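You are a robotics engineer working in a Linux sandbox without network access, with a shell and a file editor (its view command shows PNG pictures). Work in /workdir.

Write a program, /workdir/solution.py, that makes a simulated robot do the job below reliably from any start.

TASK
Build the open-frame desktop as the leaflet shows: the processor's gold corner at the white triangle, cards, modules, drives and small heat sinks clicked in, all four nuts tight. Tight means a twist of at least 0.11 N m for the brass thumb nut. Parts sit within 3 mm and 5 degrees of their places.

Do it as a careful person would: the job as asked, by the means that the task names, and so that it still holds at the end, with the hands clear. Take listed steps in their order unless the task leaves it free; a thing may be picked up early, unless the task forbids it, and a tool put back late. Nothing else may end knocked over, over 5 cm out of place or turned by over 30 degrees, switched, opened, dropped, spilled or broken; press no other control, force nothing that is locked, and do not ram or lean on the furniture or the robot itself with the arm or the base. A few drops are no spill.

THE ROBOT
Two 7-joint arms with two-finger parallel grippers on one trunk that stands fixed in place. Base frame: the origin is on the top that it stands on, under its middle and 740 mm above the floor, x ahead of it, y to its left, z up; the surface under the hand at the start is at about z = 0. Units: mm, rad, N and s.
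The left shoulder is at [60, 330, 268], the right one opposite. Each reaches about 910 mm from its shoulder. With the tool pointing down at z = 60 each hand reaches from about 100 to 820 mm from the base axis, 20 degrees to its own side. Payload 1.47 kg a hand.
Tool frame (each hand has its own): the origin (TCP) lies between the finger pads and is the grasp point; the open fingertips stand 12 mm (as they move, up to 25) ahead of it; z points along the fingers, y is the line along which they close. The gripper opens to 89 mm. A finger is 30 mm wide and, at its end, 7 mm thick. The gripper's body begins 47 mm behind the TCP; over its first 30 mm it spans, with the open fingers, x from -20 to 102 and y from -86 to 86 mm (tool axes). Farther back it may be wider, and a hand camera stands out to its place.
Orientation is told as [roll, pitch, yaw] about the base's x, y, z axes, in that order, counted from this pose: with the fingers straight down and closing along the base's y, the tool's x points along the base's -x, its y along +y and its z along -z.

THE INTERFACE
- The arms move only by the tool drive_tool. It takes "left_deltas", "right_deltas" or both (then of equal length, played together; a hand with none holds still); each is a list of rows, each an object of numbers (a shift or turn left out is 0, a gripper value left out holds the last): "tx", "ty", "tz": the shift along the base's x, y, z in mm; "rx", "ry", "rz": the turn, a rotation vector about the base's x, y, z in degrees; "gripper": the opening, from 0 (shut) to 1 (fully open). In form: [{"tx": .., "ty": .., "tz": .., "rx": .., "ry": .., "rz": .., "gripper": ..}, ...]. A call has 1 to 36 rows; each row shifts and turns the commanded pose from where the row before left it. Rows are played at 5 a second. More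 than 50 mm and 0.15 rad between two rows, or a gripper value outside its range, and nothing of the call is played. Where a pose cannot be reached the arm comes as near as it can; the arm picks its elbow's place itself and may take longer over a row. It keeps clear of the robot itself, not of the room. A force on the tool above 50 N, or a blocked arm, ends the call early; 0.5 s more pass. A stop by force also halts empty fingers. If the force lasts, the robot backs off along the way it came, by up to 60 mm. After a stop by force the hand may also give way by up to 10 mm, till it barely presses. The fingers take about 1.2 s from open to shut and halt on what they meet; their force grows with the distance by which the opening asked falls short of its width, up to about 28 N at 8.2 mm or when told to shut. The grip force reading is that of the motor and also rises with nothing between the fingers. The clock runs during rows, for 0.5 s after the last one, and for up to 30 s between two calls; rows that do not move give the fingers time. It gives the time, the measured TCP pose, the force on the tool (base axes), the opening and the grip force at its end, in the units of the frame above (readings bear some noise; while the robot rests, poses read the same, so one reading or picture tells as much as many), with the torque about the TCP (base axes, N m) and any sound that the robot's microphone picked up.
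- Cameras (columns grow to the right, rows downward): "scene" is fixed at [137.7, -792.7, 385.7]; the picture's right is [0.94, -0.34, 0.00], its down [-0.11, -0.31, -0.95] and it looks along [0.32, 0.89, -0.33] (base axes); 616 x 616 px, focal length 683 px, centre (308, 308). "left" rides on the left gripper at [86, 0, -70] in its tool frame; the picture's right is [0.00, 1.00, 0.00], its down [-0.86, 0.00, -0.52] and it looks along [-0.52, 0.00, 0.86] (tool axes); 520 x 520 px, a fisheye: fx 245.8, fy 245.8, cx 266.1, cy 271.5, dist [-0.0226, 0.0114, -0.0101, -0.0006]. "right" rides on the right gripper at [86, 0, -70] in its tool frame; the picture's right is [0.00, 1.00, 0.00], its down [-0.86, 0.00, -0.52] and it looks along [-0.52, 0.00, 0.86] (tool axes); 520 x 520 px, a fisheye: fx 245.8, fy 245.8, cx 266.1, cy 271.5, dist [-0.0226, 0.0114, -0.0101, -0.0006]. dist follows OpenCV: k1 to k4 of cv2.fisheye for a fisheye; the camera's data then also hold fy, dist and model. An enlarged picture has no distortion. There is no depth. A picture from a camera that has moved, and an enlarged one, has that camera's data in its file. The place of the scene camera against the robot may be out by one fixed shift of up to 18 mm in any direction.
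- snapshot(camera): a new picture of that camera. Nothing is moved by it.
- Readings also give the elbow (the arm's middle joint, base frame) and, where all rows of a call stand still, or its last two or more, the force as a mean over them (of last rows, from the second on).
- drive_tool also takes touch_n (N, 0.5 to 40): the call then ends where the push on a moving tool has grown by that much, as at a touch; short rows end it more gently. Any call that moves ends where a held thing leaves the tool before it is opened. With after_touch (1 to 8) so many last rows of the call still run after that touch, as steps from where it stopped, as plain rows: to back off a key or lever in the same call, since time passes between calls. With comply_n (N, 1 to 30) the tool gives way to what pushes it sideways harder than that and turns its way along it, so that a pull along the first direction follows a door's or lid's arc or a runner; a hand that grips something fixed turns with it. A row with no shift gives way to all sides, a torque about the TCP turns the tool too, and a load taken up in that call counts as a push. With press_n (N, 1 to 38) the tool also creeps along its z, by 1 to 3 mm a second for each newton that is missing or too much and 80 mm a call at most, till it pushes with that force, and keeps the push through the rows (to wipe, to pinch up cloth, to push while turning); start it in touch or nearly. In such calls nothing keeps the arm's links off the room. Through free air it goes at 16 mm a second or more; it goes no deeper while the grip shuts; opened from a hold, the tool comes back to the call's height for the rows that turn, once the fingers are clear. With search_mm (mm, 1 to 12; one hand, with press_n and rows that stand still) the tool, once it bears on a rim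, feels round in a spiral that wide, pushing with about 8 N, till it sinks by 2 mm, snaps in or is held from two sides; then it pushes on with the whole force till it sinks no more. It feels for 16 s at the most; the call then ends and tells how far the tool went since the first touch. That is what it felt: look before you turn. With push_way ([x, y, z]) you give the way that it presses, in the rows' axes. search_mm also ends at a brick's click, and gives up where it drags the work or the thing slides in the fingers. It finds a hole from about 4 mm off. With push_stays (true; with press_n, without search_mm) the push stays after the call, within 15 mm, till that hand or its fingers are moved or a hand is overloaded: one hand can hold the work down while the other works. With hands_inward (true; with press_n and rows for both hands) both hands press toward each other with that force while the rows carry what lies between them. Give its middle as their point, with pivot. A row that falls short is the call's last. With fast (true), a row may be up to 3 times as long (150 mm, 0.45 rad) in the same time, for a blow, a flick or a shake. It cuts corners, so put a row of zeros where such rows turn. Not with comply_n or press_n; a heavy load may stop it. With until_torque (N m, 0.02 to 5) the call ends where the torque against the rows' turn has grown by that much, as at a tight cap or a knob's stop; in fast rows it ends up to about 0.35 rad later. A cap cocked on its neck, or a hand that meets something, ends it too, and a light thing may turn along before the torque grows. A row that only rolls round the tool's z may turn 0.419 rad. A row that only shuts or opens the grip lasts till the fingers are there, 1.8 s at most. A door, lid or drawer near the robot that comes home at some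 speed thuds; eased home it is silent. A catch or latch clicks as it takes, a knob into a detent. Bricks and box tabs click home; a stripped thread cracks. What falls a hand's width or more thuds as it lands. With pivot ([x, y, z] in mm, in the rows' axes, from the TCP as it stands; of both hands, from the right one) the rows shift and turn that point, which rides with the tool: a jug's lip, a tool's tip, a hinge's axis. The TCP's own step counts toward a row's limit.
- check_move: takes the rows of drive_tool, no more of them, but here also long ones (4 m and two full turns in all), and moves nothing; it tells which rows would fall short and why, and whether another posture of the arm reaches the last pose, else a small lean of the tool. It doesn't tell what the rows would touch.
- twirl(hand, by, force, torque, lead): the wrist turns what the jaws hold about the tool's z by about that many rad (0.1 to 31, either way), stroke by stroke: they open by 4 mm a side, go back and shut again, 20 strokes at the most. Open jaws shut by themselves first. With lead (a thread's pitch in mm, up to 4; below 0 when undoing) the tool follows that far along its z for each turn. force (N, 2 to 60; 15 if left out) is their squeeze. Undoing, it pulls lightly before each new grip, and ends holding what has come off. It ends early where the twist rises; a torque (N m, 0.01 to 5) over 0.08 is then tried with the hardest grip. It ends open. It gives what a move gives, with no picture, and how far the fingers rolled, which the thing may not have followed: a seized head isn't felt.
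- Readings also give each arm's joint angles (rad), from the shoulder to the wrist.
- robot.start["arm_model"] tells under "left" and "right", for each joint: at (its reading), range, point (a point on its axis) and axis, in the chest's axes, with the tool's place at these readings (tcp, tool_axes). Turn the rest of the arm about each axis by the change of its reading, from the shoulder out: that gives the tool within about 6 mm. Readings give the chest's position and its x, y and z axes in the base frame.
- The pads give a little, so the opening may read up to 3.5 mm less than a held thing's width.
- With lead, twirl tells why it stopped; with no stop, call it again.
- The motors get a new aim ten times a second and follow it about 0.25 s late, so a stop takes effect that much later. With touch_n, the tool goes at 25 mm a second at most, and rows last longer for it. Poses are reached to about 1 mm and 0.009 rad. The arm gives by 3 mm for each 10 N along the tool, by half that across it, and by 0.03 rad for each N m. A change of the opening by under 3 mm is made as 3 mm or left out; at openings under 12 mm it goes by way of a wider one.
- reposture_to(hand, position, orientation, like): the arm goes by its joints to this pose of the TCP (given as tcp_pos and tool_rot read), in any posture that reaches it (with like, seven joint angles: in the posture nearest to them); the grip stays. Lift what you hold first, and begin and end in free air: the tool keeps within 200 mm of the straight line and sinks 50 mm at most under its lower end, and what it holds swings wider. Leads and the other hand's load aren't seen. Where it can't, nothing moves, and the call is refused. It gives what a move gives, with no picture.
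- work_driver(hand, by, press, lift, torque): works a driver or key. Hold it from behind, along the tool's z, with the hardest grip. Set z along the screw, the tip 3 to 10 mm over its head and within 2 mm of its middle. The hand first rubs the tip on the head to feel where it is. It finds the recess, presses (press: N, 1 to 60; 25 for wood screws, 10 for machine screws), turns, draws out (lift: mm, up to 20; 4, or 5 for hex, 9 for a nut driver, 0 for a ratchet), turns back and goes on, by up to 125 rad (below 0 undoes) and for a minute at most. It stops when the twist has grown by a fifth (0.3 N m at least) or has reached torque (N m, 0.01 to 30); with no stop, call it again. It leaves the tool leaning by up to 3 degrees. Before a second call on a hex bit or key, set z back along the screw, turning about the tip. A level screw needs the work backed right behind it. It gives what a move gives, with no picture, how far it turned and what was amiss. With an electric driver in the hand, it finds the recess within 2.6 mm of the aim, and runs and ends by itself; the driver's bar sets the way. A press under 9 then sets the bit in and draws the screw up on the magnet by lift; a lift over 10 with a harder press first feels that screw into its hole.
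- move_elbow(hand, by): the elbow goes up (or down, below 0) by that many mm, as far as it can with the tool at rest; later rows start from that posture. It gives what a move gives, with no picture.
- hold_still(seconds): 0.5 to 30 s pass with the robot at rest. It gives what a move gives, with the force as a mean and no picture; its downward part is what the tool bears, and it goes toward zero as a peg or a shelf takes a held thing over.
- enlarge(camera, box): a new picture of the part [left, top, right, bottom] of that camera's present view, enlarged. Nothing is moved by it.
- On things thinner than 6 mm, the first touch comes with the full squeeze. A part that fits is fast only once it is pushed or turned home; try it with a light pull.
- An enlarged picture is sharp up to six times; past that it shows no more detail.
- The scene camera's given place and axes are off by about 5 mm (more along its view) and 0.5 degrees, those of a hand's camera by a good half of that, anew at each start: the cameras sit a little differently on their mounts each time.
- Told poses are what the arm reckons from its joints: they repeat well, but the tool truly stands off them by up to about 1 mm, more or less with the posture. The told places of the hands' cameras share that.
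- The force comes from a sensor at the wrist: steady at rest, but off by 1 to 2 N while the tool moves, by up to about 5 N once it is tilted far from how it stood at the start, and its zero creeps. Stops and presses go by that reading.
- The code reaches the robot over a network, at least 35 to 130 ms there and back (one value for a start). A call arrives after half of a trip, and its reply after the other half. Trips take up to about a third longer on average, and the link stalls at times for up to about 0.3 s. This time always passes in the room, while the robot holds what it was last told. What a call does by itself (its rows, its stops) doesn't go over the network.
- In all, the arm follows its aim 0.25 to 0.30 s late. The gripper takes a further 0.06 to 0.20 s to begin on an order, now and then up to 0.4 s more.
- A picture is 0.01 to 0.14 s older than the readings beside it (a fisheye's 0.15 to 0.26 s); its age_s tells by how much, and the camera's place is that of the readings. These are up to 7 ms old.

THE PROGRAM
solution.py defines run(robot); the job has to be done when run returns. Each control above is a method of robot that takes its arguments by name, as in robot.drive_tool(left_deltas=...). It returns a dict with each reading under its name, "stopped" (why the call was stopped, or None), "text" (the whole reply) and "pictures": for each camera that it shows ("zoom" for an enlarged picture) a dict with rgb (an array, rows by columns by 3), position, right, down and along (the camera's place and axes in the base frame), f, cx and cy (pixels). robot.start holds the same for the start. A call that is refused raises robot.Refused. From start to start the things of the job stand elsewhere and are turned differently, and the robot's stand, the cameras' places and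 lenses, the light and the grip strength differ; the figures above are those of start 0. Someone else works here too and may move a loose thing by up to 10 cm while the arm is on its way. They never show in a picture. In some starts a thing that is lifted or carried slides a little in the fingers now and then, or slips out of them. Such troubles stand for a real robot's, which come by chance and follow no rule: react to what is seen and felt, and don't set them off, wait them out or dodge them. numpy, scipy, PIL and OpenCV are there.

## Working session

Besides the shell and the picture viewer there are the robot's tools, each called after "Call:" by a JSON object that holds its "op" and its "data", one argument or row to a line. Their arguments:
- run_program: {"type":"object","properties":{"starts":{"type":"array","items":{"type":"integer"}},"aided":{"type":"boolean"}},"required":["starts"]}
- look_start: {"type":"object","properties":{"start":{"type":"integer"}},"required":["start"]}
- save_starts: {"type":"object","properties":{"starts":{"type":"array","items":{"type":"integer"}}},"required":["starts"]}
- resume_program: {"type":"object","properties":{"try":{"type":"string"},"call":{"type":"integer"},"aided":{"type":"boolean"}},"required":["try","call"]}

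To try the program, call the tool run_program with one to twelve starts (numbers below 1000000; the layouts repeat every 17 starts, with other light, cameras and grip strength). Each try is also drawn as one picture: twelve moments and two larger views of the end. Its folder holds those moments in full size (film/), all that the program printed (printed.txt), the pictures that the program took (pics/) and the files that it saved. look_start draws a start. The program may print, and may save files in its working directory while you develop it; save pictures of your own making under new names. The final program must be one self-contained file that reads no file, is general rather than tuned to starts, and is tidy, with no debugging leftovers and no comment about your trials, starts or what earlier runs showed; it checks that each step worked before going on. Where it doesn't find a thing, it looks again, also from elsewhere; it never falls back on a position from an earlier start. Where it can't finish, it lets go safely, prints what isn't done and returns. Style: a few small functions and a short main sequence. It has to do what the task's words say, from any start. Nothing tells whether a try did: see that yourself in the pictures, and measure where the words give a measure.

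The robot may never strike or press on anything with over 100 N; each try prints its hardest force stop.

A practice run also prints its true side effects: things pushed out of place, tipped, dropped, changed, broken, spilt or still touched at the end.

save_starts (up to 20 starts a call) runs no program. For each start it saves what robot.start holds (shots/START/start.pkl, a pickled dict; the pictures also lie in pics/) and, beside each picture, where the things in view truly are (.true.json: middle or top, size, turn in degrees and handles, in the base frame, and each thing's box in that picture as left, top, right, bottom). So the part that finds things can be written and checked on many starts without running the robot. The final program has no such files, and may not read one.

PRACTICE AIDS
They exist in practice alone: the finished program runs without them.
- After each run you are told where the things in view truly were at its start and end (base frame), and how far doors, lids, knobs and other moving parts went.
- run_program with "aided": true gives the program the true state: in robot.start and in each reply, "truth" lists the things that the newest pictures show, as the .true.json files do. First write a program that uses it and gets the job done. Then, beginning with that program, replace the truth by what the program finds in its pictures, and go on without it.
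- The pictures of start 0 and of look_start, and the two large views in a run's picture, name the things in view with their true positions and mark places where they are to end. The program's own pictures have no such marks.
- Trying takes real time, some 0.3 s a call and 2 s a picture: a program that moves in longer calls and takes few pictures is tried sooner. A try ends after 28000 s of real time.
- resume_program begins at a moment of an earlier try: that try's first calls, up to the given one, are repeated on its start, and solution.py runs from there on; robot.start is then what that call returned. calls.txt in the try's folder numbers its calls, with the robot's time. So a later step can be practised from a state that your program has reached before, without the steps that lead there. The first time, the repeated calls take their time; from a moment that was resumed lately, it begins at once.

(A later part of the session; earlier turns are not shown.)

Call:
{"op": "run_program", "data": {
  "starts": [116,117,118,119,120,121,122,123,124,125,126,127]
}}

```text
start 116: the program ran to its end; ended at 2770 s after 1265 calls; force stops 0; side effects: none; picture: runs/038_start116/film.png
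truly, at the start (base frame, mm): computer frame middle [338.0, 96.0, 40.0], turned -91.0 degrees; processor middle [380.0, -195.0, 20.0], turned -90.0 degrees; processor cooler middle [107.0, 20.0, 13.0], turned -168.0 degrees; cooler fan middle [157.0, -201.0, 8.0], turned -57.0 degrees; network card middle [367.0, 457.0, 12.0], turned 1.0 degrees; graphics card middle [274.0, 408.0, 44.0], turned -89.0 degrees; memory stick middle [277.0, 361.0, 26.0], turned -89.0 degrees; memory stick middle [278.0, 317.0, 26.0], turned -89.0 degrees; teal disk drive middle [465.0, -327.0, 61.0], turned -90.0 degrees; orange disk drive middle [420.0, -327.0, 61.0], turned -90.0 degrees; purple disk drive middle [375.0, -327.0, 61.0], turned -90.0 degrees; power module middle [540.0, -201.0, 7.0], turned 141.0 degrees; flash module middle [455.0, -205.0, 30.0], turned -90.0 degrees; coin cell middle [454.0, -160.0, 18.0], turned -90.0 degrees; chipset heat sink middle [191.0, -323.0, 7.0], turned -119.0 degrees; regulator heat sink middle [287.0, -362.0, 8.0], turned -59.0 degrees
truly, at the end (base frame, mm): computer frame middle [337.0, 96.0, 40.0], turned -91.0 degrees; processor middle [362.0, 99.0, 28.0], turned -90.0 degrees; processor cooler middle [363.0, 100.0, 43.0], turned -91.0 degrees; cooler fan middle [363.0, 98.0, 64.0], turned -1.0 degrees; network card middle [400.0, 252.0, 60.0], turned -91.0 degrees; graphics card middle [382.0, 208.0, 60.0], turned -91.0 degrees; memory stick middle [363.0, 162.0, 42.0], turned -91.0 degrees; memory stick middle [361.0, 36.0, 42.0], turned -91.0 degrees; teal disk drive middle [351.0, -35.0, 71.0], turned -91.0 degrees; orange disk drive middle [306.0, -34.0, 71.0], turned 89.0 degrees; purple disk drive middle [396.0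, -35.0, 71.0], turned 89.0 degrees; power module middle [248.0, 41.0, 46.0], turned -91.0 degrees; flash module middle [250.0, 175.0, 46.0], turned -90.0 degrees; coin cell middle [250.0, 239.0, 34.0], turned -90.0 degrees; chipset heat sink middle [249.0, 101.0, 29.0], turned 179.0 degrees; regulator heat sink middle [417.0, 99.0, 33.0], turned 89.0 degrees
The desktop is built.

start 117: the program ran to its end; ended at 2639 s after 1072 calls; force stops 0; side effects: none; picture: runs/038_start117/film.png
truly, at the start (base frame, mm): computer frame middle [370.0, 135.0, 40.0], turned -88.0 degrees; processor middle [483.0, -163.0, 20.0], turned -95.0 degrees; processor cooler middle [317.0, -106.0, 13.0], turned 41.0 degrees; cooler fan middle [171.0, -306.0, 8.0], turned -108.0 degrees; network card middle [398.0, 512.0, 40.0], turned 178.0 degrees; graphics card middle [463.0, 465.0, 11.0], turned -5.0 degrees; memory stick middle [337.0, 413.0, 26.0], turned -95.0 degrees; memory stick middle [333.0, 369.0, 26.0], turned -95.0 degrees; teal disk drive middle [556.0, -302.0, 61.0], turned -95.0 degrees; orange disk drive middle [511.0, -298.0, 61.0], turned -95.0 degrees; purple disk drive middle [466.0, -294.0, 61.0], turned -95.0 degrees; power module middle [548.0, -224.0, 29.0], turned -95.0 degrees; flash module middle [557.0, -180.0, 30.0], turned -95.0 degrees; chipset heat sink middle [277.0, -308.0, 7.0], turned 75.0 degrees; regulator heat sink middle [354.0, -294.0, 8.0], turned -61.0 degrees; brass thumb nut middle [183.0, -81.0, 6.0], turned -112.0 degrees
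truly, at the end (base frame, mm): computer frame middle [369.0, 136.0, 40.0], turned -88.0 degrees; processor middle [393.0, 140.0, 28.0], turned -88.0 degrees; processor cooler middle [393.0, 140.0, 43.0], turned 92.0 degrees; cooler fan middle [394.0, 140.0, 64.0], turned -88.0 degrees; network card middle [397.0, 510.0, 40.0], turned 178.0 degrees; graphics card middle [462.0, 463.0, 11.0], turned -5.0 degrees; memory stick middle [391.0, 203.0, 42.0], turned -88.0 degrees; memory stick middle [396.0, 77.0, 42.0], turned -88.0 degrees; teal disk drive middle [556.0, -302.0, 61.0], turned -95.0 degrees; orange disk drive middle [511.0, -298.0, 61.0], turned -95.0 degrees; purple disk drive middle [466.0, -294.0, 61.0], turned -95.0 degrees; power module middle [283.0, 77.0, 46.0], turned -88.0 degrees; flash module middle [278.0, 211.0, 46.0], turned -88.0 degrees; chipset heat sink middle [280.0, 137.0, 29.0], turned -177.0 degrees; regulator heat sink middle [448.0, 142.0, 33.0], turned -88.0 degrees; brass thumb nut middle [368.0, 164.0, 77.0], turned -132.0 degrees
thumb nut: the thumb nut slipped out of the fingers
coin cell: no grip gets the coin cell into its place
coin cell: no grip gets the coin cell into its place
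coin cell: no grip gets the coin cell into its place
coin cell: no grip gets the coin cell into its place
coin cell: no grip gets the coin cell into its place
coin cell: no grip gets the coin cell into its place
coin cell: no grip gets the coin cell into its place
coin cell: no grip gets the coin cell into its place
coin cell: no grip gets the coin cell into its place
coin cell: no grip gets the coin cell into its place
coin cell: no grip gets the coin cell into its place
coin cell: no grip gets the coin cell into its place
flash module: the flash module is out of reach
Not done: coin cell, network card, graphics card, orange disk drive, teal disk drive, purple disk drive

start 118: the program ran to its end; ended at 2670 s after 1297 calls; force stops 0; side effects: none; picture: runs/038_start118/film.png
truly, at the start (base frame, mm): computer frame middle [386.0, 144.0, 40.0], turned -90.0 degrees; processor middle [445.0, -160.0, 20.0], turned -92.0 degrees; processor cooler middle [313.0, -99.0, 13.0], turned 176.0 degrees; cooler fan middle [317.0, -205.0, 8.0], turned -65.0 degrees; network card middle [362.0, 547.0, 8.0], turned -57.0 degrees; graphics card middle [526.0, 479.0, 8.0], turned -117.0 degrees; memory stick middle [345.0, 409.0, 26.0], turned -90.0 degrees; memory stick middle [345.0, 365.0, 26.0], turned -90.0 degrees; teal disk drive middle [525.0, -295.0, 61.0], turned -92.0 degrees; orange disk drive middle [480.0, -293.0, 61.0], turned -92.0 degrees; purple disk drive middle [435.0, -291.0, 61.0], turned -92.0 degrees; power module middle [513.0, -217.0, 29.0], turned -92.0 degrees; flash module middle [520.0, -173.0, 30.0], turned -92.0 degrees; coin cell middle [520.0, -128.0, 18.0], turned -92.0 degrees; chipset heat sink middle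 [213.0, -175.0, 7.0], turned -137.0 degrees; regulator heat sink middle [272.0, -341.0, 8.0], turned 124.0 degrees
truly, at the end (base frame, mm): computer frame middle [386.0, 144.0, 40.0], turned -90.0 degrees; processor middle [411.0, 147.0, 28.0], turned -90.0 degrees; processor cooler middle [411.0, 147.0, 43.0], turned -90.0 degrees; cooler fan middle [411.0, 147.0, 64.0], turned 0.0 degrees; network card middle [447.0, 300.0, 60.0], turned -90.0 degrees; graphics card middle [429.0, 256.0, 60.0], turned -90.0 degrees; memory stick middle [411.0, 210.0, 42.0], turned -90.0 degrees; memory stick middle [411.0, 84.0, 42.0], turned -90.0 degrees; teal disk drive middle [401.0, 13.0, 71.0], turned -90.0 degrees; orange disk drive middle [356.0, 13.0, 71.0], turned 90.0 degrees; purple disk drive middle [446.0, 13.0, 71.0], turned 90.0 degrees; power module middle [298.0, 89.0, 46.0], turned -90.0 degrees; flash module middle [298.0, 222.0, 46.0], turned -90.0 degrees; coin cell middle [298.0, 286.0, 34.0], turned -90.0 degrees; chipset heat sink middle [298.0, 148.0, 29.0], turned -90.0 degrees; regulator heat sink middle [466.0, 147.0, 33.0], turned 90.0 degrees
The desktop is built.

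start 119: the program ran to its end; ended at 2675 s after 1232 calls; force stops 0; side effects: none; picture: runs/038_start119/film.png
truly, at the start (base frame, mm): computer frame middle [381.0, 117.0, 40.0], turned -89.0 degrees; processor middle [445.0, -188.0, 20.0], turned -96.0 degrees; processor cooler middle [129.0, 39.0, 13.0], turned -136.0 degrees; cooler fan middle [125.0, -197.0, 8.0], turned -49.0 degrees; network card middle [368.0, 556.0, 11.0], turned 95.0 degrees; graphics card middle [344.0, 457.0, 44.0], turned -90.0 degrees; memory stick middle [345.0, 409.0, 26.0], turned -90.0 degrees; memory stick middle [345.0, 365.0, 26.0], turned -90.0 degrees; teal disk drive middle [516.0, -328.0, 61.0], turned -96.0 degrees; orange disk drive middle [471.0, -323.0, 61.0], turned -96.0 degrees; purple disk drive middle [427.0, -319.0, 61.0], turned -96.0 degrees; power module middle [561.0, -247.0, 11.0], turned -26.0 degrees; flash module middle [519.0, -206.0, 30.0], turned -96.0 degrees; chipset heat sink middle [302.0, -256.0, 7.0], turned -180.0 degrees; regulator heat sink middle [346.0, -323.0, 8.0], turned -111.0 degrees; brass thumb nut middle [352.0, -106.0, 6.0], turned 155.0 degrees
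truly, at the end (base frame, mm): computer frame middle [380.0, 117.0, 40.0], turned -89.0 degrees; processor middle [406.0, 120.0, 28.0], turned -89.0 degrees; processor cooler middle [406.0, 119.0, 43.0], turned -89.0 degrees; cooler fan middle [405.0, 120.0, 64.0], turned -89.0 degrees; network card middle [440.0, 273.0, 60.0], turned -89.0 degrees; graphics card middle [422.0, 229.0, 60.0], turned -89.0 degrees; memory stick middle [404.0, 183.0, 42.0], turned -89.0 degrees; memory stick middle [406.0, 57.0, 42.0], turned -89.0 degrees; teal disk drive middle [398.0, -14.0, 71.0], turned 91.0 degrees; orange disk drive middle [353.0, -15.0, 71.0], turned -89.0 degrees; purple disk drive middle [443.0, -14.0, 71.0], turned -89.0 degrees; power module middle [293.0, 59.0, 46.0], turned 91.0 degrees; flash module middle [291.0, 193.0, 46.0], turned -89.0 degrees; chipset heat sink middle [292.0, 119.0, 29.0], turned -89.0 degrees; regulator heat sink middle [460.0, 121.0, 33.0], turned 91.0 degrees; brass thumb nut middle [430.0, 145.0, 77.0], turned 142.0 degrees
power module: the power module slipped out of the fingers
The desktop is built.

start 120: the program ran to its end; ended at 2742 s after 1342 calls; force stops 0; side effects: none; picture: runs/038_start120/film.png
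truly, at the start (base frame, mm): computer frame middle [380.0, 247.0, 40.0], turned -90.0 degrees; processor middle [441.0, -79.0, 20.0], turned -87.0 degrees; processor cooler middle [247.0, -5.0, 13.0], turned 91.0 degrees; cooler fan middle [91.0, -208.0, 8.0], turned 38.0 degrees; network card middle [381.0, 667.0, 8.0], turned 173.0 degrees; graphics card middle [478.0, 550.0, 8.0], turned 98.0 degrees; memory stick middle [345.0, 509.0, 26.0], turned -90.0 degrees; memory stick middle [345.0, 465.0, 26.0], turned -90.0 degrees; teal disk drive middle [534.0, -206.0, 61.0], turned -87.0 degrees; orange disk drive middle [489.0, -209.0, 61.0], turned -87.0 degrees; purple disk drive middle [444.0, -211.0, 61.0], turned -87.0 degrees; power module middle [515.0, -130.0, 29.0], turned -87.0 degrees; flash module middle [517.0, -85.0, 30.0], turned -87.0 degrees; coin cell middle [513.0, -40.0, 18.0], turned -87.0 degrees; chipset heat sink middle [285.0, -138.0, 7.0], turned -155.0 degrees; regulator heat sink middle [234.0, -248.0, 8.0], turned 177.0 degrees
truly, at the end (base frame, mm): computer frame middle [380.0, 247.0, 40.0], turned -90.0 degrees; processor middle [405.0, 250.0, 28.0], turned -90.0 degrees; processor cooler middle [405.0, 249.0, 43.0], turned 90.0 degrees; cooler fan middle [405.0, 250.0, 64.0], turned -90.0 degrees; network card middle [441.0, 403.0, 60.0], turned -90.0 degrees; graphics card middle [423.0, 359.0, 60.0], turned -90.0 degrees; memory stick middle [405.0, 313.0, 42.0], turned -90.0 degrees; memory stick middle [405.0, 187.0, 42.0], turned -90.0 degrees; teal disk drive middle [395.0, 116.0, 71.0], turned -90.0 degrees; orange disk drive middle [350.0, 116.0, 71.0], turned -90.0 degrees; purple disk drive middle [440.0,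 116.0, 71.0], turned -90.0 degrees; power module middle [292.0, 191.0, 45.0], turned -90.0 degrees; flash module middle [292.0, 325.0, 46.0], turned -91.0 degrees; coin cell middle [292.0, 389.0, 34.0], turned -90.0 degrees; chipset heat sink middle [292.0, 251.0, 29.0], turned -90.0 degrees; regulator heat sink middle [460.0, 250.0, 33.0], turned 90.0 degrees
network card: the network card has missed its slot
The desktop is built.

start 121: the program ran to its end; ended at 2868 s after 1337 calls; force stops 0; side effects: none; picture: runs/038_start121/film.png
truly, at the start (base frame, mm): computer frame middle [375.0, 140.0, 40.0], turned -90.0 degrees; processor middle [449.0, -175.0, 20.0], turned -84.0 degrees; processor cooler middle [323.0, -92.0, 13.0], turned 160.0 degrees; cooler fan middle [309.0, -223.0, 8.0], turned -89.0 degrees; network card middle [256.0, 507.0, 44.0], turned -101.0 degrees; graphics card middle [353.0, 459.0, 11.0], turned 16.0 degrees; memory stick middle [224.0, 417.0, 26.0], turned -101.0 degrees; memory stick middle [216.0, 373.0, 26.0], turned -101.0 degrees; teal disk drive middle [548.0, -297.0, 61.0], turned -84.0 degrees; orange disk drive middle [503.0, -302.0, 61.0], turned -84.0 degrees; purple disk drive middle [459.0, -307.0, 61.0], turned -84.0 degrees; power module middle [525.0, -222.0, 29.0], turned -84.0 degrees; flash module middle [525.0, -177.0, 30.0], turned -84.0 degrees; coin cell middle [519.0, -133.0, 18.0], turned -84.0 degrees; chipset heat sink middle [117.0, -242.0, 7.0], turned -120.0 degrees; regulator heat sink middle [367.0, -346.0, 8.0], turned 148.0 degrees
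truly, at the end (base frame, mm): computer frame middle [375.0, 140.0, 40.0], turned -90.0 degrees; processor middle [400.0, 142.0, 28.0], turned -90.0 degrees; processor cooler middle [401.0, 142.0, 43.0], turned -90.0 degrees; cooler fan middle [400.0, 142.0, 64.0], turned 0.0 degrees; network card middle [437.0, 295.0, 60.0], turned -90.0 degrees; graphics card middle [419.0, 252.0, 60.0], turned -90.0 degrees; memory stick middle [401.0, 206.0, 42.0], turned -90.0 degrees; memory stick middle [400.0, 80.0, 42.0], turned -90.0 degrees; teal disk drive middle [390.0, 9.0, 71.0], turned 90.0 degrees; orange disk drive middle [345.0, 9.0, 71.0], turned 90.0 degrees; purple disk drive middle [435.0, 8.0, 71.0], turned -90.0 degrees; power module middle [287.0, 84.0, 45.0], turned -90.0 degrees; flash module middle [288.0, 218.0, 46.0], turned -89.0 degrees; coin cell middle [287.0, 282.0, 34.0], turned -90.0 degrees; chipset heat sink middle [287.0, 144.0, 29.0], turned 180.0 degrees; regulator heat sink middle [455.0, 142.0, 33.0], turned -90.0 degrees
processor: stopped (right hand): the held thing left the tool; the commanded pose is now the measured one
processor: the processor slipped out of the fingers
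memory stick: the memory stick has moved in the fingers
memory stick: the memory stick does not go in
teal disk drive: the teal disk drive has moved in the fingers
The desktop is built.

start 122: the program ran to its end; ended at 2693 s after 1207 calls; force stops 0; side effects: none; picture: runs/038_start122/film.png
truly, at the start (base frame, mm): computer frame middle [380.0, 85.0, 40.0], turned -89.0 degrees; processor middle [448.0, -238.0, 20.0], turned -78.0 degrees; processor cooler middle [298.0, -209.0, 13.0], turned 8.0 degrees; cooler fan middle [112.0, 38.0, 8.0], turned -106.0 degrees; network card middle [439.0, 491.0, 12.0], turned 1.0 degrees; graphics card middle [343.0, 407.0, 44.0], turned -90.0 degrees; memory stick middle [345.0, 359.0, 26.0], turned -90.0 degrees; memory stick middle [345.0, 315.0, 26.0], turned -90.0 degrees; teal disk drive middle [558.0, -350.0, 61.0], turned -78.0 degrees; orange disk drive middle [513.0, -360.0, 61.0], turned -78.0 degrees; purple disk drive middle [469.0, -369.0, 61.0], turned -78.0 degrees; power module middle [527.0, -278.0, 29.0], turned -78.0 degrees; flash module middle [523.0, -233.0, 30.0], turned -78.0 degrees; coin cell middle [513.0, -189.0, 18.0], turned -78.0 degrees; chipset heat sink middle [179.0, -300.0, 7.0], turned -160.0 degrees; regulator heat sink middle [349.0, -314.0, 8.0], turned -82.0 degrees
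truly, at the end (base frame, mm): computer frame middle [379.0, 84.0, 40.0], turned -89.0 degrees; processor middle [404.0, 88.0, 28.0], turned -89.0 degrees; processor cooler middle [403.0, 88.0, 43.0], turned 91.0 degrees; cooler fan middle [404.0, 87.0, 64.0], turned -89.0 degrees; network card middle [439.0, 241.0, 60.0], turned -89.0 degrees; graphics card middle [421.0, 197.0, 60.0], turned -89.0 degrees; memory stick middle [403.0, 150.0, 42.0], turned -89.0 degrees; memory stick middle [404.0, 24.0, 42.0], turned -89.0 degrees; teal disk drive middle [395.0, -47.0, 71.0], turned 91.0 degrees; orange disk drive middle [350.0, -47.0, 71.0], turned 91.0 degrees; purple disk drive middle [440.0, -46.0, 71.0], turned 91.0 degrees; power module middle [291.0, 27.0, 45.0], turned -89.0 degrees; flash module middle [290.0, 161.0, 46.0], turned -89.0 degrees; coin cell middle [289.0, 225.0, 34.0], turned -89.0 degrees; chipset heat sink middle [291.0, 87.0, 29.0], turned -179.0 degrees; regulator heat sink middle [459.0, 88.0, 33.0], turned -90.0 degrees
The desktop is built.

start 123: the program ran to its end; ended at 2546 s after 1205 calls; force stops 0; side effects: none; picture: runs/038_start123/film.png
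truly, at the start (base frame, mm): computer frame middle [386.0, 118.0, 40.0], turned -91.0 degrees; processor middle [417.0, -183.0, 20.0], turned -94.0 degrees; processor cooler middle [136.0, 41.0, 13.0], turned -175.0 degrees; cooler fan middle [172.0, -99.0, 8.0], turned 141.0 degrees; network card middle [299.0, 528.0, 8.0], turned -73.0 degrees; graphics card middle [515.0, 454.0, 8.0], turned -86.0 degrees; memory stick middle [339.0, 385.0, 26.0], turned -87.0 degrees; memory stick middle [341.0, 341.0, 26.0], turned -87.0 degrees; teal disk drive middle [492.0, -321.0, 61.0], turned -94.0 degrees; orange disk drive middle [447.0, -317.0, 61.0], turned -94.0 degrees; purple disk drive middle [402.0, -314.0, 61.0], turned -94.0 degrees; power module middle [483.0, -243.0, 29.0], turned -94.0 degrees; flash module middle [491.0, -199.0, 30.0], turned -94.0 degrees; coin cell middle [494.0, -154.0, 18.0], turned -94.0 degrees; chipset heat sink middle [143.0, -206.0, 7.0], turned -128.0 degrees; regulator heat sink middle [217.0, -319.0, 11.0], turned -101.0 degrees
truly, at the end (base frame, mm): computer frame middle [386.0, 118.0, 40.0], turned -91.0 degrees; processor middle [411.0, 121.0, 28.0], turned -91.0 degrees; processor cooler middle [410.0, 121.0, 43.0], turned -91.0 degrees; cooler fan middle [410.0, 121.0, 64.0], turned 179.0 degrees; network card middle [449.0, 273.0, 60.0], turned -91.0 degrees; graphics card middle [431.0, 230.0, 60.0], turned -91.0 degrees; memory stick middle [412.0, 184.0, 42.0], turned -91.0 degrees; memory stick middle [410.0, 58.0, 42.0], turned -91.0 degrees; teal disk drive middle [399.0, -13.0, 71.0], turned -91.0 degrees; orange disk drive middle [354.0, -12.0, 71.0], turned 89.0 degrees; purple disk drive middle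 [444.0, -14.0, 71.0], turned -91.0 degrees; power module middle [297.0, 64.0, 45.0], turned -91.0 degrees; flash module middle [299.0, 197.0, 46.0], turned -91.0 degrees; coin cell middle [299.0, 261.0, 34.0], turned -91.0 degrees; chipset heat sink middle [298.0, 123.0, 29.0], turned 179.0 degrees; regulator heat sink middle [466.0, 120.0, 33.0], turned -91.0 degrees
thumb nut: there is no free way for the right arm
thumb nut: there is no free way for the right arm
The desktop is built.

start 124: the program ran to its end; ended at 2963 s after 1416 calls; force stops 0; side effects: none; picture: runs/038_start124/film.png
truly, at the start (base frame, mm): computer frame middle [296.0, 230.0, 40.0], turned -87.0 degrees; processor middle [447.0, -81.0, 20.0], turned -87.0 degrees; processor cooler middle [336.0, -149.0, 13.0], turned -86.0 degrees; cooler fan middle [133.0, -199.0, 8.0], turned 121.0 degrees; network card middle [470.0, 630.0, 44.0], turned -90.0 degrees; graphics card middle [454.0, 583.0, 44.0], turned -90.0 degrees; memory stick middle [455.0, 535.0, 26.0], turned -90.0 degrees; memory stick middle [455.0, 491.0, 26.0], turned -90.0 degrees; teal disk drive middle [540.0, -208.0, 61.0], turned -87.0 degrees; orange disk drive middle [495.0, -210.0, 61.0], turned -87.0 degrees; purple disk drive middle [450.0, -213.0, 61.0], turned -87.0 degrees; power module middle [576.0, -150.0, 10.0], turned 43.0 degrees; flash module middle [522.0, -86.0, 30.0], turned -87.0 degrees; coin cell middle [519.0, -42.0, 18.0], turned -87.0 degrees; chipset heat sink middle [249.0, -253.0, 7.0], turned 57.0 degrees; regulator heat sink middle [369.0, -252.0, 8.0], turned -147.0 degrees
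truly, at the end (base frame, mm): computer frame middle [296.0, 230.0, 40.0], turned -87.0 degrees; processor middle [321.0, 234.0, 28.0], turned -87.0 degrees; processor cooler middle [320.0, 234.0, 43.0], turned -88.0 degrees; cooler fan middle [321.0, 233.0, 64.0], turned 93.0 degrees; network card middle [350.0, 389.0, 60.0], turned -87.0 degrees; graphics card middle [334.0, 344.0, 60.0], turned -87.0 degrees; memory stick middle [318.0, 297.0, 42.0], turned -88.0 degrees; memory stick middle [323.0, 171.0, 42.0], turned -87.0 degrees; teal disk drive middle [316.0, 100.0, 71.0], turned -87.0 degrees; orange disk drive middle [271.0, 98.0, 71.0], turned -87.0 degrees; purple disk drive middle [361.0, 102.0, 71.0], turned -87.0 degrees; power module middle [210.0, 170.0, 45.0], turned -88.0 degrees; flash module middle [204.0, 304.0, 46.0], turned -88.0 degrees; coin cell middle [201.0, 368.0, 34.0], turned -87.0 degrees; chipset heat sink middle [208.0, 230.0, 29.0], turned 92.0 degrees; regulator heat sink middle [375.0, 236.0, 33.0], turned 93.0 degrees
processor: the processor slipped out of the fingers
regulator heat sink: the fingers missed the regulator heat sink
network card: the network card does not go in
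The desktop is built.

start 125: the program ran to its end; ended at 2969 s after 1393 calls; force stops 0; side effects: none; picture: runs/038_start125/film.png
truly, at the start (base frame, mm): computer frame middle [366.0, 136.0, 40.0], turned -89.0 degrees; processor middle [448.0, -164.0, 20.0], turned -97.0 degrees; processor cooler middle [268.0, -330.0, 13.0], turned -59.0 degrees; cooler fan middle [332.0, -161.0, 8.0], turned 46.0 degrees; network card middle [353.0, 560.0, 11.0], turned 98.0 degrees; graphics card middle [388.0, 491.0, 27.0], turned 134.0 degrees; memory stick middle [345.0, 409.0, 26.0], turned -90.0 degrees; memory stick middle [345.0, 365.0, 26.0], turned -90.0 degrees; teal disk drive middle [518.0, -305.0, 61.0], turned -97.0 degrees; orange disk drive middle [473.0, -300.0, 61.0], turned -97.0 degrees; purple disk drive middle [428.0, -295.0, 61.0], turned -97.0 degrees; power module middle [512.0, -227.0, 29.0], turned -97.0 degrees; flash module middle [522.0, -183.0, 30.0], turned -97.0 degrees; coin cell middle [526.0, -138.0, 18.0], turned -97.0 degrees; chipset heat sink middle [146.0, -203.0, 7.0], turned -136.0 degrees; regulator heat sink middle [342.0, -321.0, 8.0], turned 102.0 degrees
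truly, at the end (base frame, mm): computer frame middle [365.0, 136.0, 40.0], turned -89.0 degrees; processor middle [391.0, 139.0, 28.0], turned -89.0 degrees; processor cooler middle [391.0, 139.0, 43.0], turned -89.0 degrees; cooler fan middle [390.0, 139.0, 64.0], turned 90.0 degrees; network card middle [424.0, 293.0, 60.0], turned -89.0 degrees; graphics card middle [407.0, 248.0, 60.0], turned -89.0 degrees; memory stick middle [389.0, 202.0, 42.0], turned -89.0 degrees; memory stick middle [391.0, 76.0, 42.0], turned -89.0 degrees; teal disk drive middle [383.0, 5.0, 71.0], turned -89.0 degrees; orange disk drive middle [338.0, 4.0, 71.0], turned -89.0 degrees; purple disk drive middle [428.0, 6.0, 71.0], turned -89.0 degrees; power module middle [278.0, 79.0, 45.0], turned -89.0 degrees; flash module middle [276.0, 212.0, 46.0], turned -88.0 degrees; coin cell middle [275.0, 276.0, 34.0], turned -89.0 degrees; chipset heat sink middle [277.0, 138.0, 29.0], turned -179.0 degrees; regulator heat sink middle [445.0, 140.0, 33.0], turned 91.0 degrees
processor cooler: the fingers missed the processor cooler
processor cooler: the processor cooler is not home
processor cooler: the processor cooler is not home
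The desktop is built.

start 126: the program ran to its end; ended at 3387 s after 1614 calls; force stops 1, the hardest at 57 N; side effects: none; picture: runs/038_start126/film.png
truly, at the start (base frame, mm): computer frame middle [328.0, 122.0, 40.0], turned -86.0 degrees; processor middle [365.0, -185.0, 20.0], turned -82.0 degrees; processor cooler middle [268.0, -265.0, 13.0], turned -93.0 degrees; cooler fan middle [48.0, -107.0, 8.0], turned 56.0 degrees; network card middle [267.0, 553.0, 12.0], turned 70.0 degrees; graphics card middle [406.0, 443.0, 11.0], turned -25.0 degrees; memory stick middle [295.0, 409.0, 26.0], turned -90.0 degrees; memory stick middle [295.0, 365.0, 26.0], turned -90.0 degrees; teal disk drive middle [467.0, -303.0, 61.0], turned -82.0 degrees; orange disk drive middle [423.0, -310.0, 61.0], turned -82.0 degrees; purple disk drive middle [378.0, -316.0, 61.0], turned -82.0 degrees; power module middle [550.0, -180.0, 7.0], turned 15.0 degrees; flash module middle [441.0, -184.0, 30.0], turned -82.0 degrees; coin cell middle [433.0, -140.0, 18.0], turned -82.0 degrees; chipset heat sink middle [122.0, -262.0, 7.0], turned -95.0 degrees; regulator heat sink middle [240.0, -344.0, 8.0], turned 104.0 degrees
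truly, at the end (base frame, mm): computer frame middle [328.0, 122.0, 40.0], turned -87.0 degrees; processor middle [353.0, 127.0, 28.0], turned -87.0 degrees; processor cooler middle [353.0, 127.0, 43.0], turned -87.0 degrees; cooler fan middle [353.0, 127.0, 64.0], turned -87.0 degrees; network card middle [380.0, 282.0, 60.0], turned -86.0 degrees; graphics card middle [365.0, 237.0, 60.0], turned -87.0 degrees; memory stick middle [349.0, 190.0, 42.0], turned -87.0 degrees; memory stick middle [356.0, 64.0, 42.0], turned -87.0 degrees; teal disk drive middle [351.0, -8.0, 71.0], turned -87.0 degrees; orange disk drive middle [306.0, -10.0, 71.0], turned 93.0 degrees; purple disk drive middle [396.0, -5.0, 71.0], turned 93.0 degrees; power module middle [243.0, 60.0, 45.0], turned -86.0 degrees; flash module middle [235.0, 195.0, 46.0], turned -86.0 degrees; coin cell middle [231.0, 259.0, 34.0], turned -86.0 degrees; chipset heat sink middle [240.0, 121.0, 29.0], turned -177.0 degrees; regulator heat sink middle [408.0, 130.0, 33.0], turned 93.0 degrees
processor: the fingers missed the processor
processor: the processor slipped out of the fingers
chipset heat sink: the chipset heat sink is not home
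processor cooler: the processor cooler does not go in
processor cooler: the processor cooler does not go in
processor cooler: the processor cooler does not go in
cooler fan: the cooler fan is no longer where it was
cooler fan: there is no free way for the right arm
memory stick: the memory stick slipped out of the fingers
The desktop is built.

start 127: the program ran to its end; ended at 2963 s after 1415 calls; force stops 0; side effects: none; picture: runs/038_start127/film.png
truly, at the start (base frame, mm): computer frame middle [376.0, 218.0, 40.0], turned -93.0 degrees; processor middle [505.0, -57.0, 20.0], turned -101.0 degrees; processor cooler middle [129.0, -163.0, 13.0], turned -44.0 degrees; cooler fan middle [136.0, 76.0, 8.0], turned 162.0 degrees; network card middle [138.0, 582.0, 13.0], turned 118.0 degrees; graphics card middle [239.0, 561.0, 44.0], turned -62.0 degrees; memory stick middle [262.0, 520.0, 26.0], turned -62.0 degrees; memory stick middle [283.0, 481.0, 26.0], turned -62.0 degrees; teal disk drive middle [563.0, -203.0, 61.0], turned -101.0 degrees; orange disk drive middle [519.0, -194.0, 61.0], turned -101.0 degrees; purple disk drive middle [474.0, -186.0, 61.0], turned -101.0 degrees; power module middle [563.0, -125.0, 29.0], turned -101.0 degrees; flash module middle [577.0, -82.0, 30.0], turned -101.0 degrees; chipset heat sink middle [397.0, -201.0, 7.0], turned 23.0 degrees; regulator heat sink middle [268.0, -181.0, 8.0], turned 108.0 degrees; brass thumb nut middle [127.0, -10.0, 6.0], turned -107.0 degrees
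truly, at the end (base frame, mm): computer frame middle [374.0, 216.0, 40.0], turned -93.0 degrees; processor middle [400.0, 217.0, 28.0], turned -93.0 degrees; processor cooler middle [400.0, 217.0, 43.0], turned -93.0 degrees; cooler fan middle [400.0, 217.0, 64.0], turned 177.0 degrees; network card middle [445.0, 368.0, 60.0], turned -93.0 degrees; graphics card middle [424.0, 325.0, 60.0], turned -93.0 degrees; memory stick middle [403.0, 280.0, 42.0], turned -93.0 degrees; memory stick middle [396.0, 155.0, 42.0], turned -93.0 degrees; teal disk drive middle [382.0, 84.0, 71.0], turned -93.0 degrees; orange disk drive middle [337.0, 87.0, 71.0], turned -93.0 degrees; purple disk drive middle [427.0, 82.0, 71.0], turned -93.0 degrees; power module middle [284.0, 164.0, 45.0], turned -93.0 degrees; flash module middle [291.0, 299.0, 46.0], turned -93.0 degrees; chipset heat sink middle [287.0, 225.0, 29.0], turned 87.0 degrees; regulator heat sink middle [454.0, 214.0, 33.0], turned 87.0 degrees; brass thumb nut middle [373.0, 194.0, 77.0], turned -134.0 degrees
power module: the power module is not home
orange disk drive: the orange disk drive has moved in the fingers
The desktop is built.
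```

```bash
cd /workdir; ls runs/038_start117; cat runs/038_start117/printed.txt; ls runs/038_start117/pics | wc -l; wc -l src/*; tail -5 runs/038_start117/calls.txt
```

```text
calls.txt
film
film.png
pics
printed.txt
solution.py
thumb nut: the thumb nut slipped out of the fingers
coin cell: no grip gets the coin cell into its place
coin cell: no grip gets the coin cell into its place
coin cell: no grip gets the coin cell into its place
coin cell: no grip gets the coin cell into its place
coin cell: no grip gets the coin cell into its place
coin cell: no grip gets the coin cell into its place
coin cell: no grip gets the coin cell into its place
coin cell: no grip gets the coin cell into its place
coin cell: no grip gets the coin cell into its place
coin cell: no grip gets the coin cell into its place
coin cell: no grip gets the coin cell into its place
coin cell: no grip gets the coin cell into its place
flash module: the flash module is out of reach
Not done: coin cell, network card, graphics card, orange disk drive, teal disk drive, purple disk drive
404
   163 src/a_geometry.py
   107 src/b_shapes.py
   467 src/c_vision.py
   120 src/d_arm.py
   210 src/e_robot.py
   104 src/f_models.py
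   258 src/g_parts.py
    71 src/h_bench.py
   238 src/i_find.py
   108 src/j_plan.py
   419 src/k_work.py
    34 src/l_main.py
  2299 total
1068 2633.2 s drive_tool
1069 2634.7 s drive_tool
1070 2636.1 s drive_tool
1071 2637.6 s reposture_to
1072 2639.1 s reposture_to
```

View /workdir/runs/038_start117/film.png

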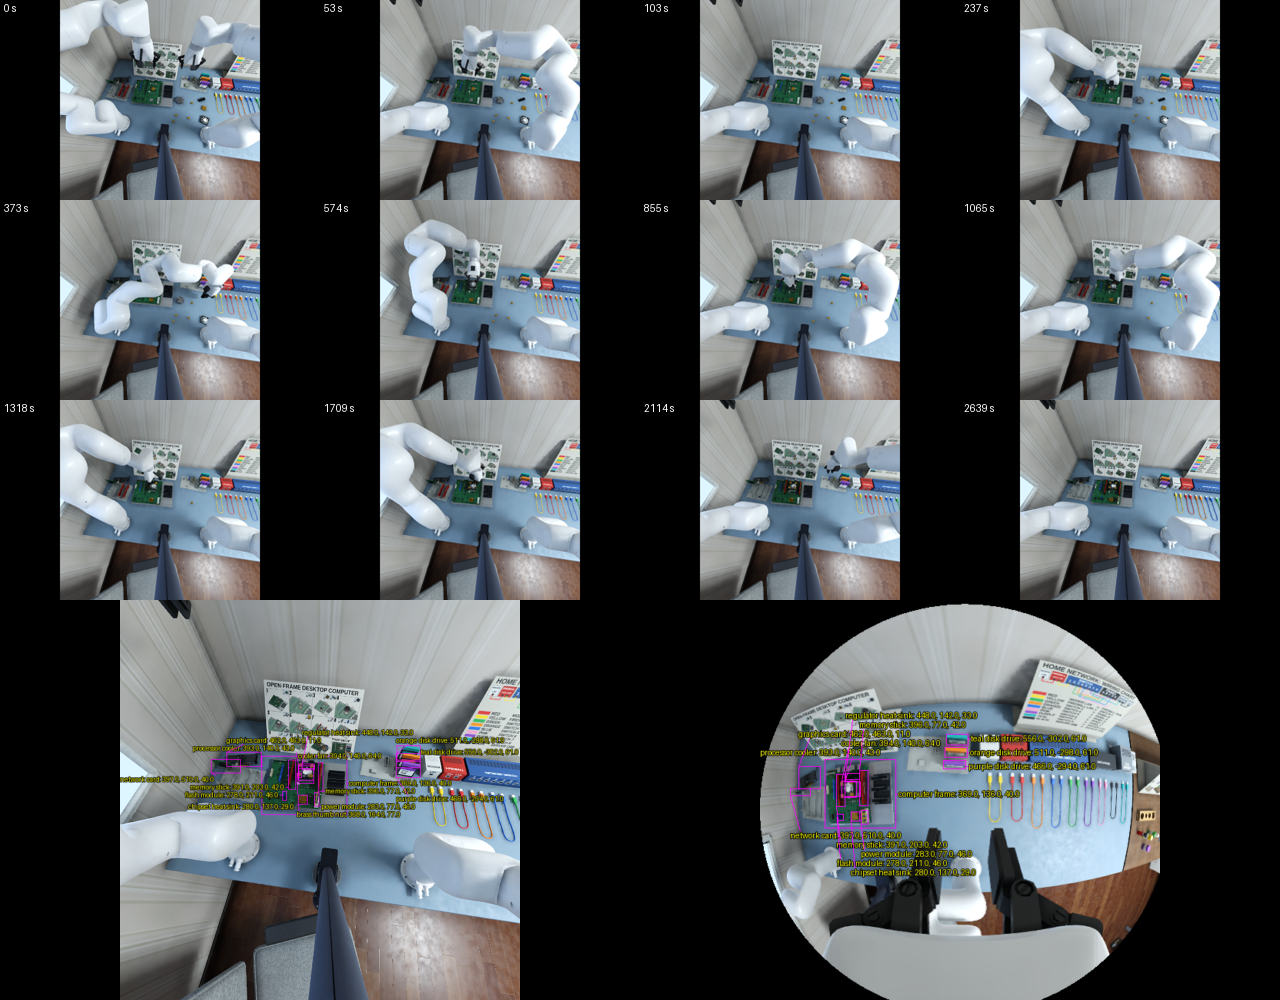

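```bash
cd /workdir; cat src/l_main.py src/j_plan.py src/h_bench.py
```

```text
def is_blocked(bench, part):
    """Tells whether another part lies on this one, or no grip gets at it."""
    covered = any(part.body.at(raised(part.place, 15)).clearance(other.body.at(other.place)) < 0
                  and other.middle[2] > part.middle[2] for other in bench.parts if other is not part)
    return covered or all(np.isinf(at_pick(bench, arm, part, part.grips)[0].costs.min()) for arm in bench.arms)


def clear_away(bench):
    """Puts down what the hands still hold, and takes them out of the way."""
    for arm in bench.arms:
        with contextlib.suppress(Trouble, Slip):
            if arm.held:
                lay_down(bench, arm)
    for arm in bench.arms:
        with contextlib.suppress(Trouble, Slip):
            bench.make_way(arm)


def run(robot):
    bench = Bench(robot)
    try:
        survey(bench)
        for step in bench.steps:
            for part in sorted(step, key=lambda part: is_blocked(bench, part)):
                install(bench, part)
            if isinstance(step[0], Nut):
                tighten(bench, step)
            if not all(part.done for part in step):
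                break
    except Exception as trouble:
        print(trouble)
    clear_away(bench)
    undone = [part.name for part in bench.parts if not part.done]
    print("Not done: " + ", ".join(undone) if undone else "The desktop is built.")
# ---------------------------------------------------------------- choosing grips

APPROACH = 65.0  # how far short of a grip the hand stops to look
LIFT = 60.0
HOVER = 40.0  # how far above its seat's mouth a part stops
HANDOVER = 3.0  # the cost of passing a part to the other hand


def kinds_of(tools, costs):
    """The usable grips from the cheapest on, the cheapest one of each way of turning the hand, and each grip's way."""
    order = np.argsort(costs)[:np.isfinite(costs).sum()]
    _, firsts, kinds = np.unique(tools[order, :3, :3].round(2) + 0, axis=0, return_index=True, return_inverse=True)
    return order, order[firsts], kinds.ravel()


def usable(bench, arm, part, grips, place, stops_of, most_lean):
    """The cost of each grip with the part at a place, infinite where the arm cannot use it, and the postures to arrive in."""
    scene, tools = bench.scene(arm, part, parked=True), place @ grips.tools
    lean = np.arccos(np.clip(-tools[:, 2, 2], -1, 1))
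    upright, gaps, joints = (lean < most_lean) & np.isfinite(grips.costs), np.zeros(len(tools)), np.zeros((len(tools), 7))
    made = grips.costs == 0  # a grip that the hand already has is kept if it nearly fits
    gaps[upright] = grips[upright].clearance(place, scene + arm.links[:2]) + 1.5 * made[upright]
    costs = np.where(gaps > 0.8, grips.costs + 1.5 / np.maximum(gaps, 0.8) + 3 * (lean / most_lean) ** 1.5, np.inf)
    order, firsts, kinds = kinds_of(tools, costs)
    if len(order):
        postures, found = arm.postures(stops_of(tools[firsts]), hand_boxes(30), scene, 5)
        costs[order] += np.where(found, strain(postures) + part.mishaps[arm] / 2, np.inf)[kinds]
        joints[order] = postures[kinds]
    return Grips(grips.tools, grips.widths, costs), joints


def at_pick(bench, arm, part, grips):
    return usable(bench, arm, part, grips, part.place, lambda tools: [backed(tools, APPROACH), tools, raised(tools, LIFT)], 80 * DEG)


def at_seat(bench, arm, part, grips):
    """The cost of setting the part in with each grip, the best of its seats for that, and the postures to arrive in."""
    def stops(tools):
        return [raised(tools, part.depth + HOVER), tools, backed(tools, APPROACH)]

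    options = [usable(bench, arm, part, grips, bench.frame.place @ seat, stops, 50 * DEG) for seat in part.seats]
    costs, joints = np.array([option.costs for option, _ in options]), np.array([joints for _, joints in options])
    costs += np.linalg.norm(placed(inv(part.seat) @ part.seats[:, None] @ grips.tools, 15 * Z)[..., :2], axis=-1) / 30
    costs[(joints[..., 3] < 0.62) & (grips.costs > 0)] = np.inf  # a grip yet to be made needs reach to spare
    best = costs.argmin(0)
    return costs.min(0), part.seats[best], joints[best, np.arange(len(best))]


def handed_on(part, grips):
    """The part's grips with the cost of taking it over from one of the given grips, and from which."""
    firsts = kinds_of(grips.tools, grips.costs)[1]
    givers = firsts[np.argsort(grips.costs[firsts] + RNG.random(len(firsts)))[:30]]
    costs = np.full((len(givers), len(part.grips.costs)), np.inf)
    for row, giver in zip(costs, givers):
        apart = part.grips.tools[:, :3, 2] @ grips.tools[giver, :3, 2] < 0.3
        gaps = part.grips[apart].clearance(np.eye(4), hand_boxes(grips.widths[giver], SLACK).at(grips.tools[giver]))
        row[apart] = np.where(gaps > 2, grips.costs[giver] + HANDOVER + 4 / np.maximum(gaps, 2), np.inf)
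    return Grips(part.grips.tools, part.grips.widths, part.grips.costs + costs.min(0)), givers[costs.argmin(0)]


def choose(bench, part, options):
    """From pairs of an arm and its possible grips: the best arm, and the grips by which the part goes from hand to hand."""
    best, least = None, np.inf
    stages = [(arm, [grips], []) for arm, grips in options]
    for first, layers, links in stages:
        if np.isfinite(layers[-1].costs).any():
            costs = at_seat(bench, first.other if len(links) % 2 else first, part, layers[-1])[0]
            if costs.min() < least:
                chain = [np.argmin(costs + 0.1 * RNG.random(len(costs)))]
                for link in links[::-1]:
                    chain.insert(0, link[chain[0]])
                best, least = (first, [layer[[k]] for layer, k in zip(layers, chain)]), costs.min()
            if len(links) < 2 and layers[-1].costs.min() + HANDOVER + 2 < least:
                takers, link = handed_on(part, layers[-1])
                stages.append((first, layers + [takers], links + [link]))
    if best is None:
        raise Trouble(f"no grip gets the {part.name} into its place")
    return best


def hemmed_in(arm, joints, other_joints):
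    """For pairs of postures, whether the other arm stands in this one's straight way to where it parks."""
    steps = joints + np.linspace(0.2, 1, 10)[:, None, None] ** 2 * (PARKED - joints)
    return arm.boxes(steps).clearance(arm.other.boxes(other_joints)).min(0) < 15


def meeting(bench, giver, part, grip):
    """Postures of both arms in which the giver shows the part, and the other hand stands ready for the grip."""
    taker, count = giver.other, 3000
    places = pose(RNG.uniform((220, -150, 130), (450, 200, 320), (count, 3)), Rotation.random(count, RNG).as_rotvec())
    gives, takes = places @ inv(part.local), places @ grip.tools[0]
    natural = sum(tools[:, :3, 2] @ unit(np.array([100, -arm.foot[1], -400])) for arm, tools in ((giver, gives), (taker, takes)))
    chosen = np.argsort(-natural)[:120]
    gives, takes, scene = gives[chosen], takes[chosen], bench.scene(giver, parked=True)
    give_joints, given = giver.postures([gives, backed(gives, APPROACH)], giver.hand(), scene, 20)
    take_joints, taken = taker.postures([backed(takes, APPROACH), takes], hand_boxes(grip.widths[0], SLACK),
                                        bench.scene(taker, part, parked=True), 20)
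    closed = taker.solve(takes, take_joints, rounds=8)[0]
    room = np.minimum(giver.boxes(give_joints).clearance(taker.link_boxes(closed)),
                      giver.link_boxes(give_joints).clearance(taker.boxes(closed)))
    fitting = np.flatnonzero(given & taken & (room > 15))
    if not len(fitting):
        raise Trouble(f"the hands cannot meet at the {part.name}")
    give_joints, take_joints, closed = give_joints[fitting], take_joints[fitting], closed[fitting]
    opened = giver.solve(backed(gives[fitting], APPROACH), give_joints, rounds=8)[0]
    costs = strain(give_joints) + strain(take_joints) + places[chosen[fitting], 2, 3] / 200
    costs += 2 * hemmed_in(giver, opened, closed) + hemmed_in(taker, take_joints, give_joints)
    return give_joints[costs.argmin()], take_joints[costs.argmin()]
# ---------------------------------------------------------------- the bench

class Bench:
    """The two arms, the room and the things in it."""

    def __init__(self, robot):
        self.arms = left, right = Arm(robot, "left"), Arm(robot, "right")
        left.other, right.other = right, left
        self.frame, self.leaflet = Thing("frame", FRAME, FRAME_BODY), Thing("leaflet", LEAFLET, LEAFLET_BODY)
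        self.racks = (Rack("parts rack", PARTS_RACK, [(drive(colour), holder) for colour, holder in DRIVE_HOLDERS.items()]),
                      Rack("card rack", CARD_RACK, [(MEMORY, holder) for holder in MEMORY_HOLDERS.values()]))
        self.steps = leaflet_steps(*self.racks)
        self.parts = [part for step in self.steps for part in step]
        self.fan, self.frame_with_fan = self.steps[3][0], Thing("frame", FRAME + FAN_ON_STUDS)
        self.first_views = []
        self.set_walls(680, table_edge([left.first_view], 1, 420) - 8)
        self.unknown = Boxes.of([(150, 900, -900, 900, 0, 115), (500, 900, -300, 500, 0, 270), (-200, 150, -900, 900, 0, 60)])

    def set_walls(self, back, left):
        self.back, self.left = back, left
        self.room = Boxes.of(TRUNK + [(-400, 1000, -900, 900, -200, 0), (back, 1000, -900, 900, 0, 1200),
                                      (-400, 1000, left, 1000, 0, 1200), (-400, 1000, left - 35, left, 260, 1200)])
        self.walls = Shape([box("grey", back, 1200, -1200, 1200, -1, 800), box("grey", -1200, 1200, left, 1200, -1, 800),
                            box("grey", -1200, -40, -1200, 1200, -1, 0), rod("grey", 0, 0, 52, 0, 150)]
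                           + [rod("white", *arm.foot[:2], 66, 0, 150) for arm in self.arms]), np.eye(4)

    def found(self, *without):
        things = self.frame, self.leaflet, *self.racks, *self.parts
        return [thing for thing in things if thing.local is not None and thing not in without]

    def sights(self, *without):
        return [thing.sight for thing in self.found(*without)]

    def bodies(self, *without):
        return sum((thing.body.at(thing.place) for thing in self.found(*without)), self.room)

    def scene(self, arm, *without, parked=False):
        """All that the arm must keep clear of, with the other arm where it is or parked."""
        return self.bodies(arm.held, *without) + self.unknown + arm.other.boxes(PARKED if parked else arm.other.joints)

    def park(self, arm):
        arm.travel(PARKED, self.scene(arm))

    def make_way(self, arm):
        """Parks the other arm, and before that this one if it stands in the other's way."""
        try:
            self.park(arm.other)
        except Trouble:
            self.park(arm)
            self.park(arm.other)

    def go(self, arm, joints):
        """Takes an arm to a posture, with the other one out of the way."""
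        self.make_way(arm)
        arm.travel(joints, self.scene(arm))

    def look(self, points, distance, unlike=(), heading=None, arms=None):
        """A view of the points, by the nearest arm that can get one, with an empty hand if possible."""
        target = points.mean(0)
        for arm in arms or sorted(self.arms, key=lambda arm: (bool(arm.held), np.linalg.norm(arm.foot - target))):
            with contextlib.suppress(Trouble):
                self.go(arm, arm.viewpoint(target, distance, self.scene(arm, parked=True), unlike, heading))
                return arm.look_at(points)
        raise Trouble(f"no camera gets a view of {np.round(target)}")

    def look_again(self, view):
        arm, joints, points = view.station
        self.go(arm, joints)
        if arm.gap < OPEN - 3:
            arm.open_to(OPEN)
        return arm.look_at(points)
```

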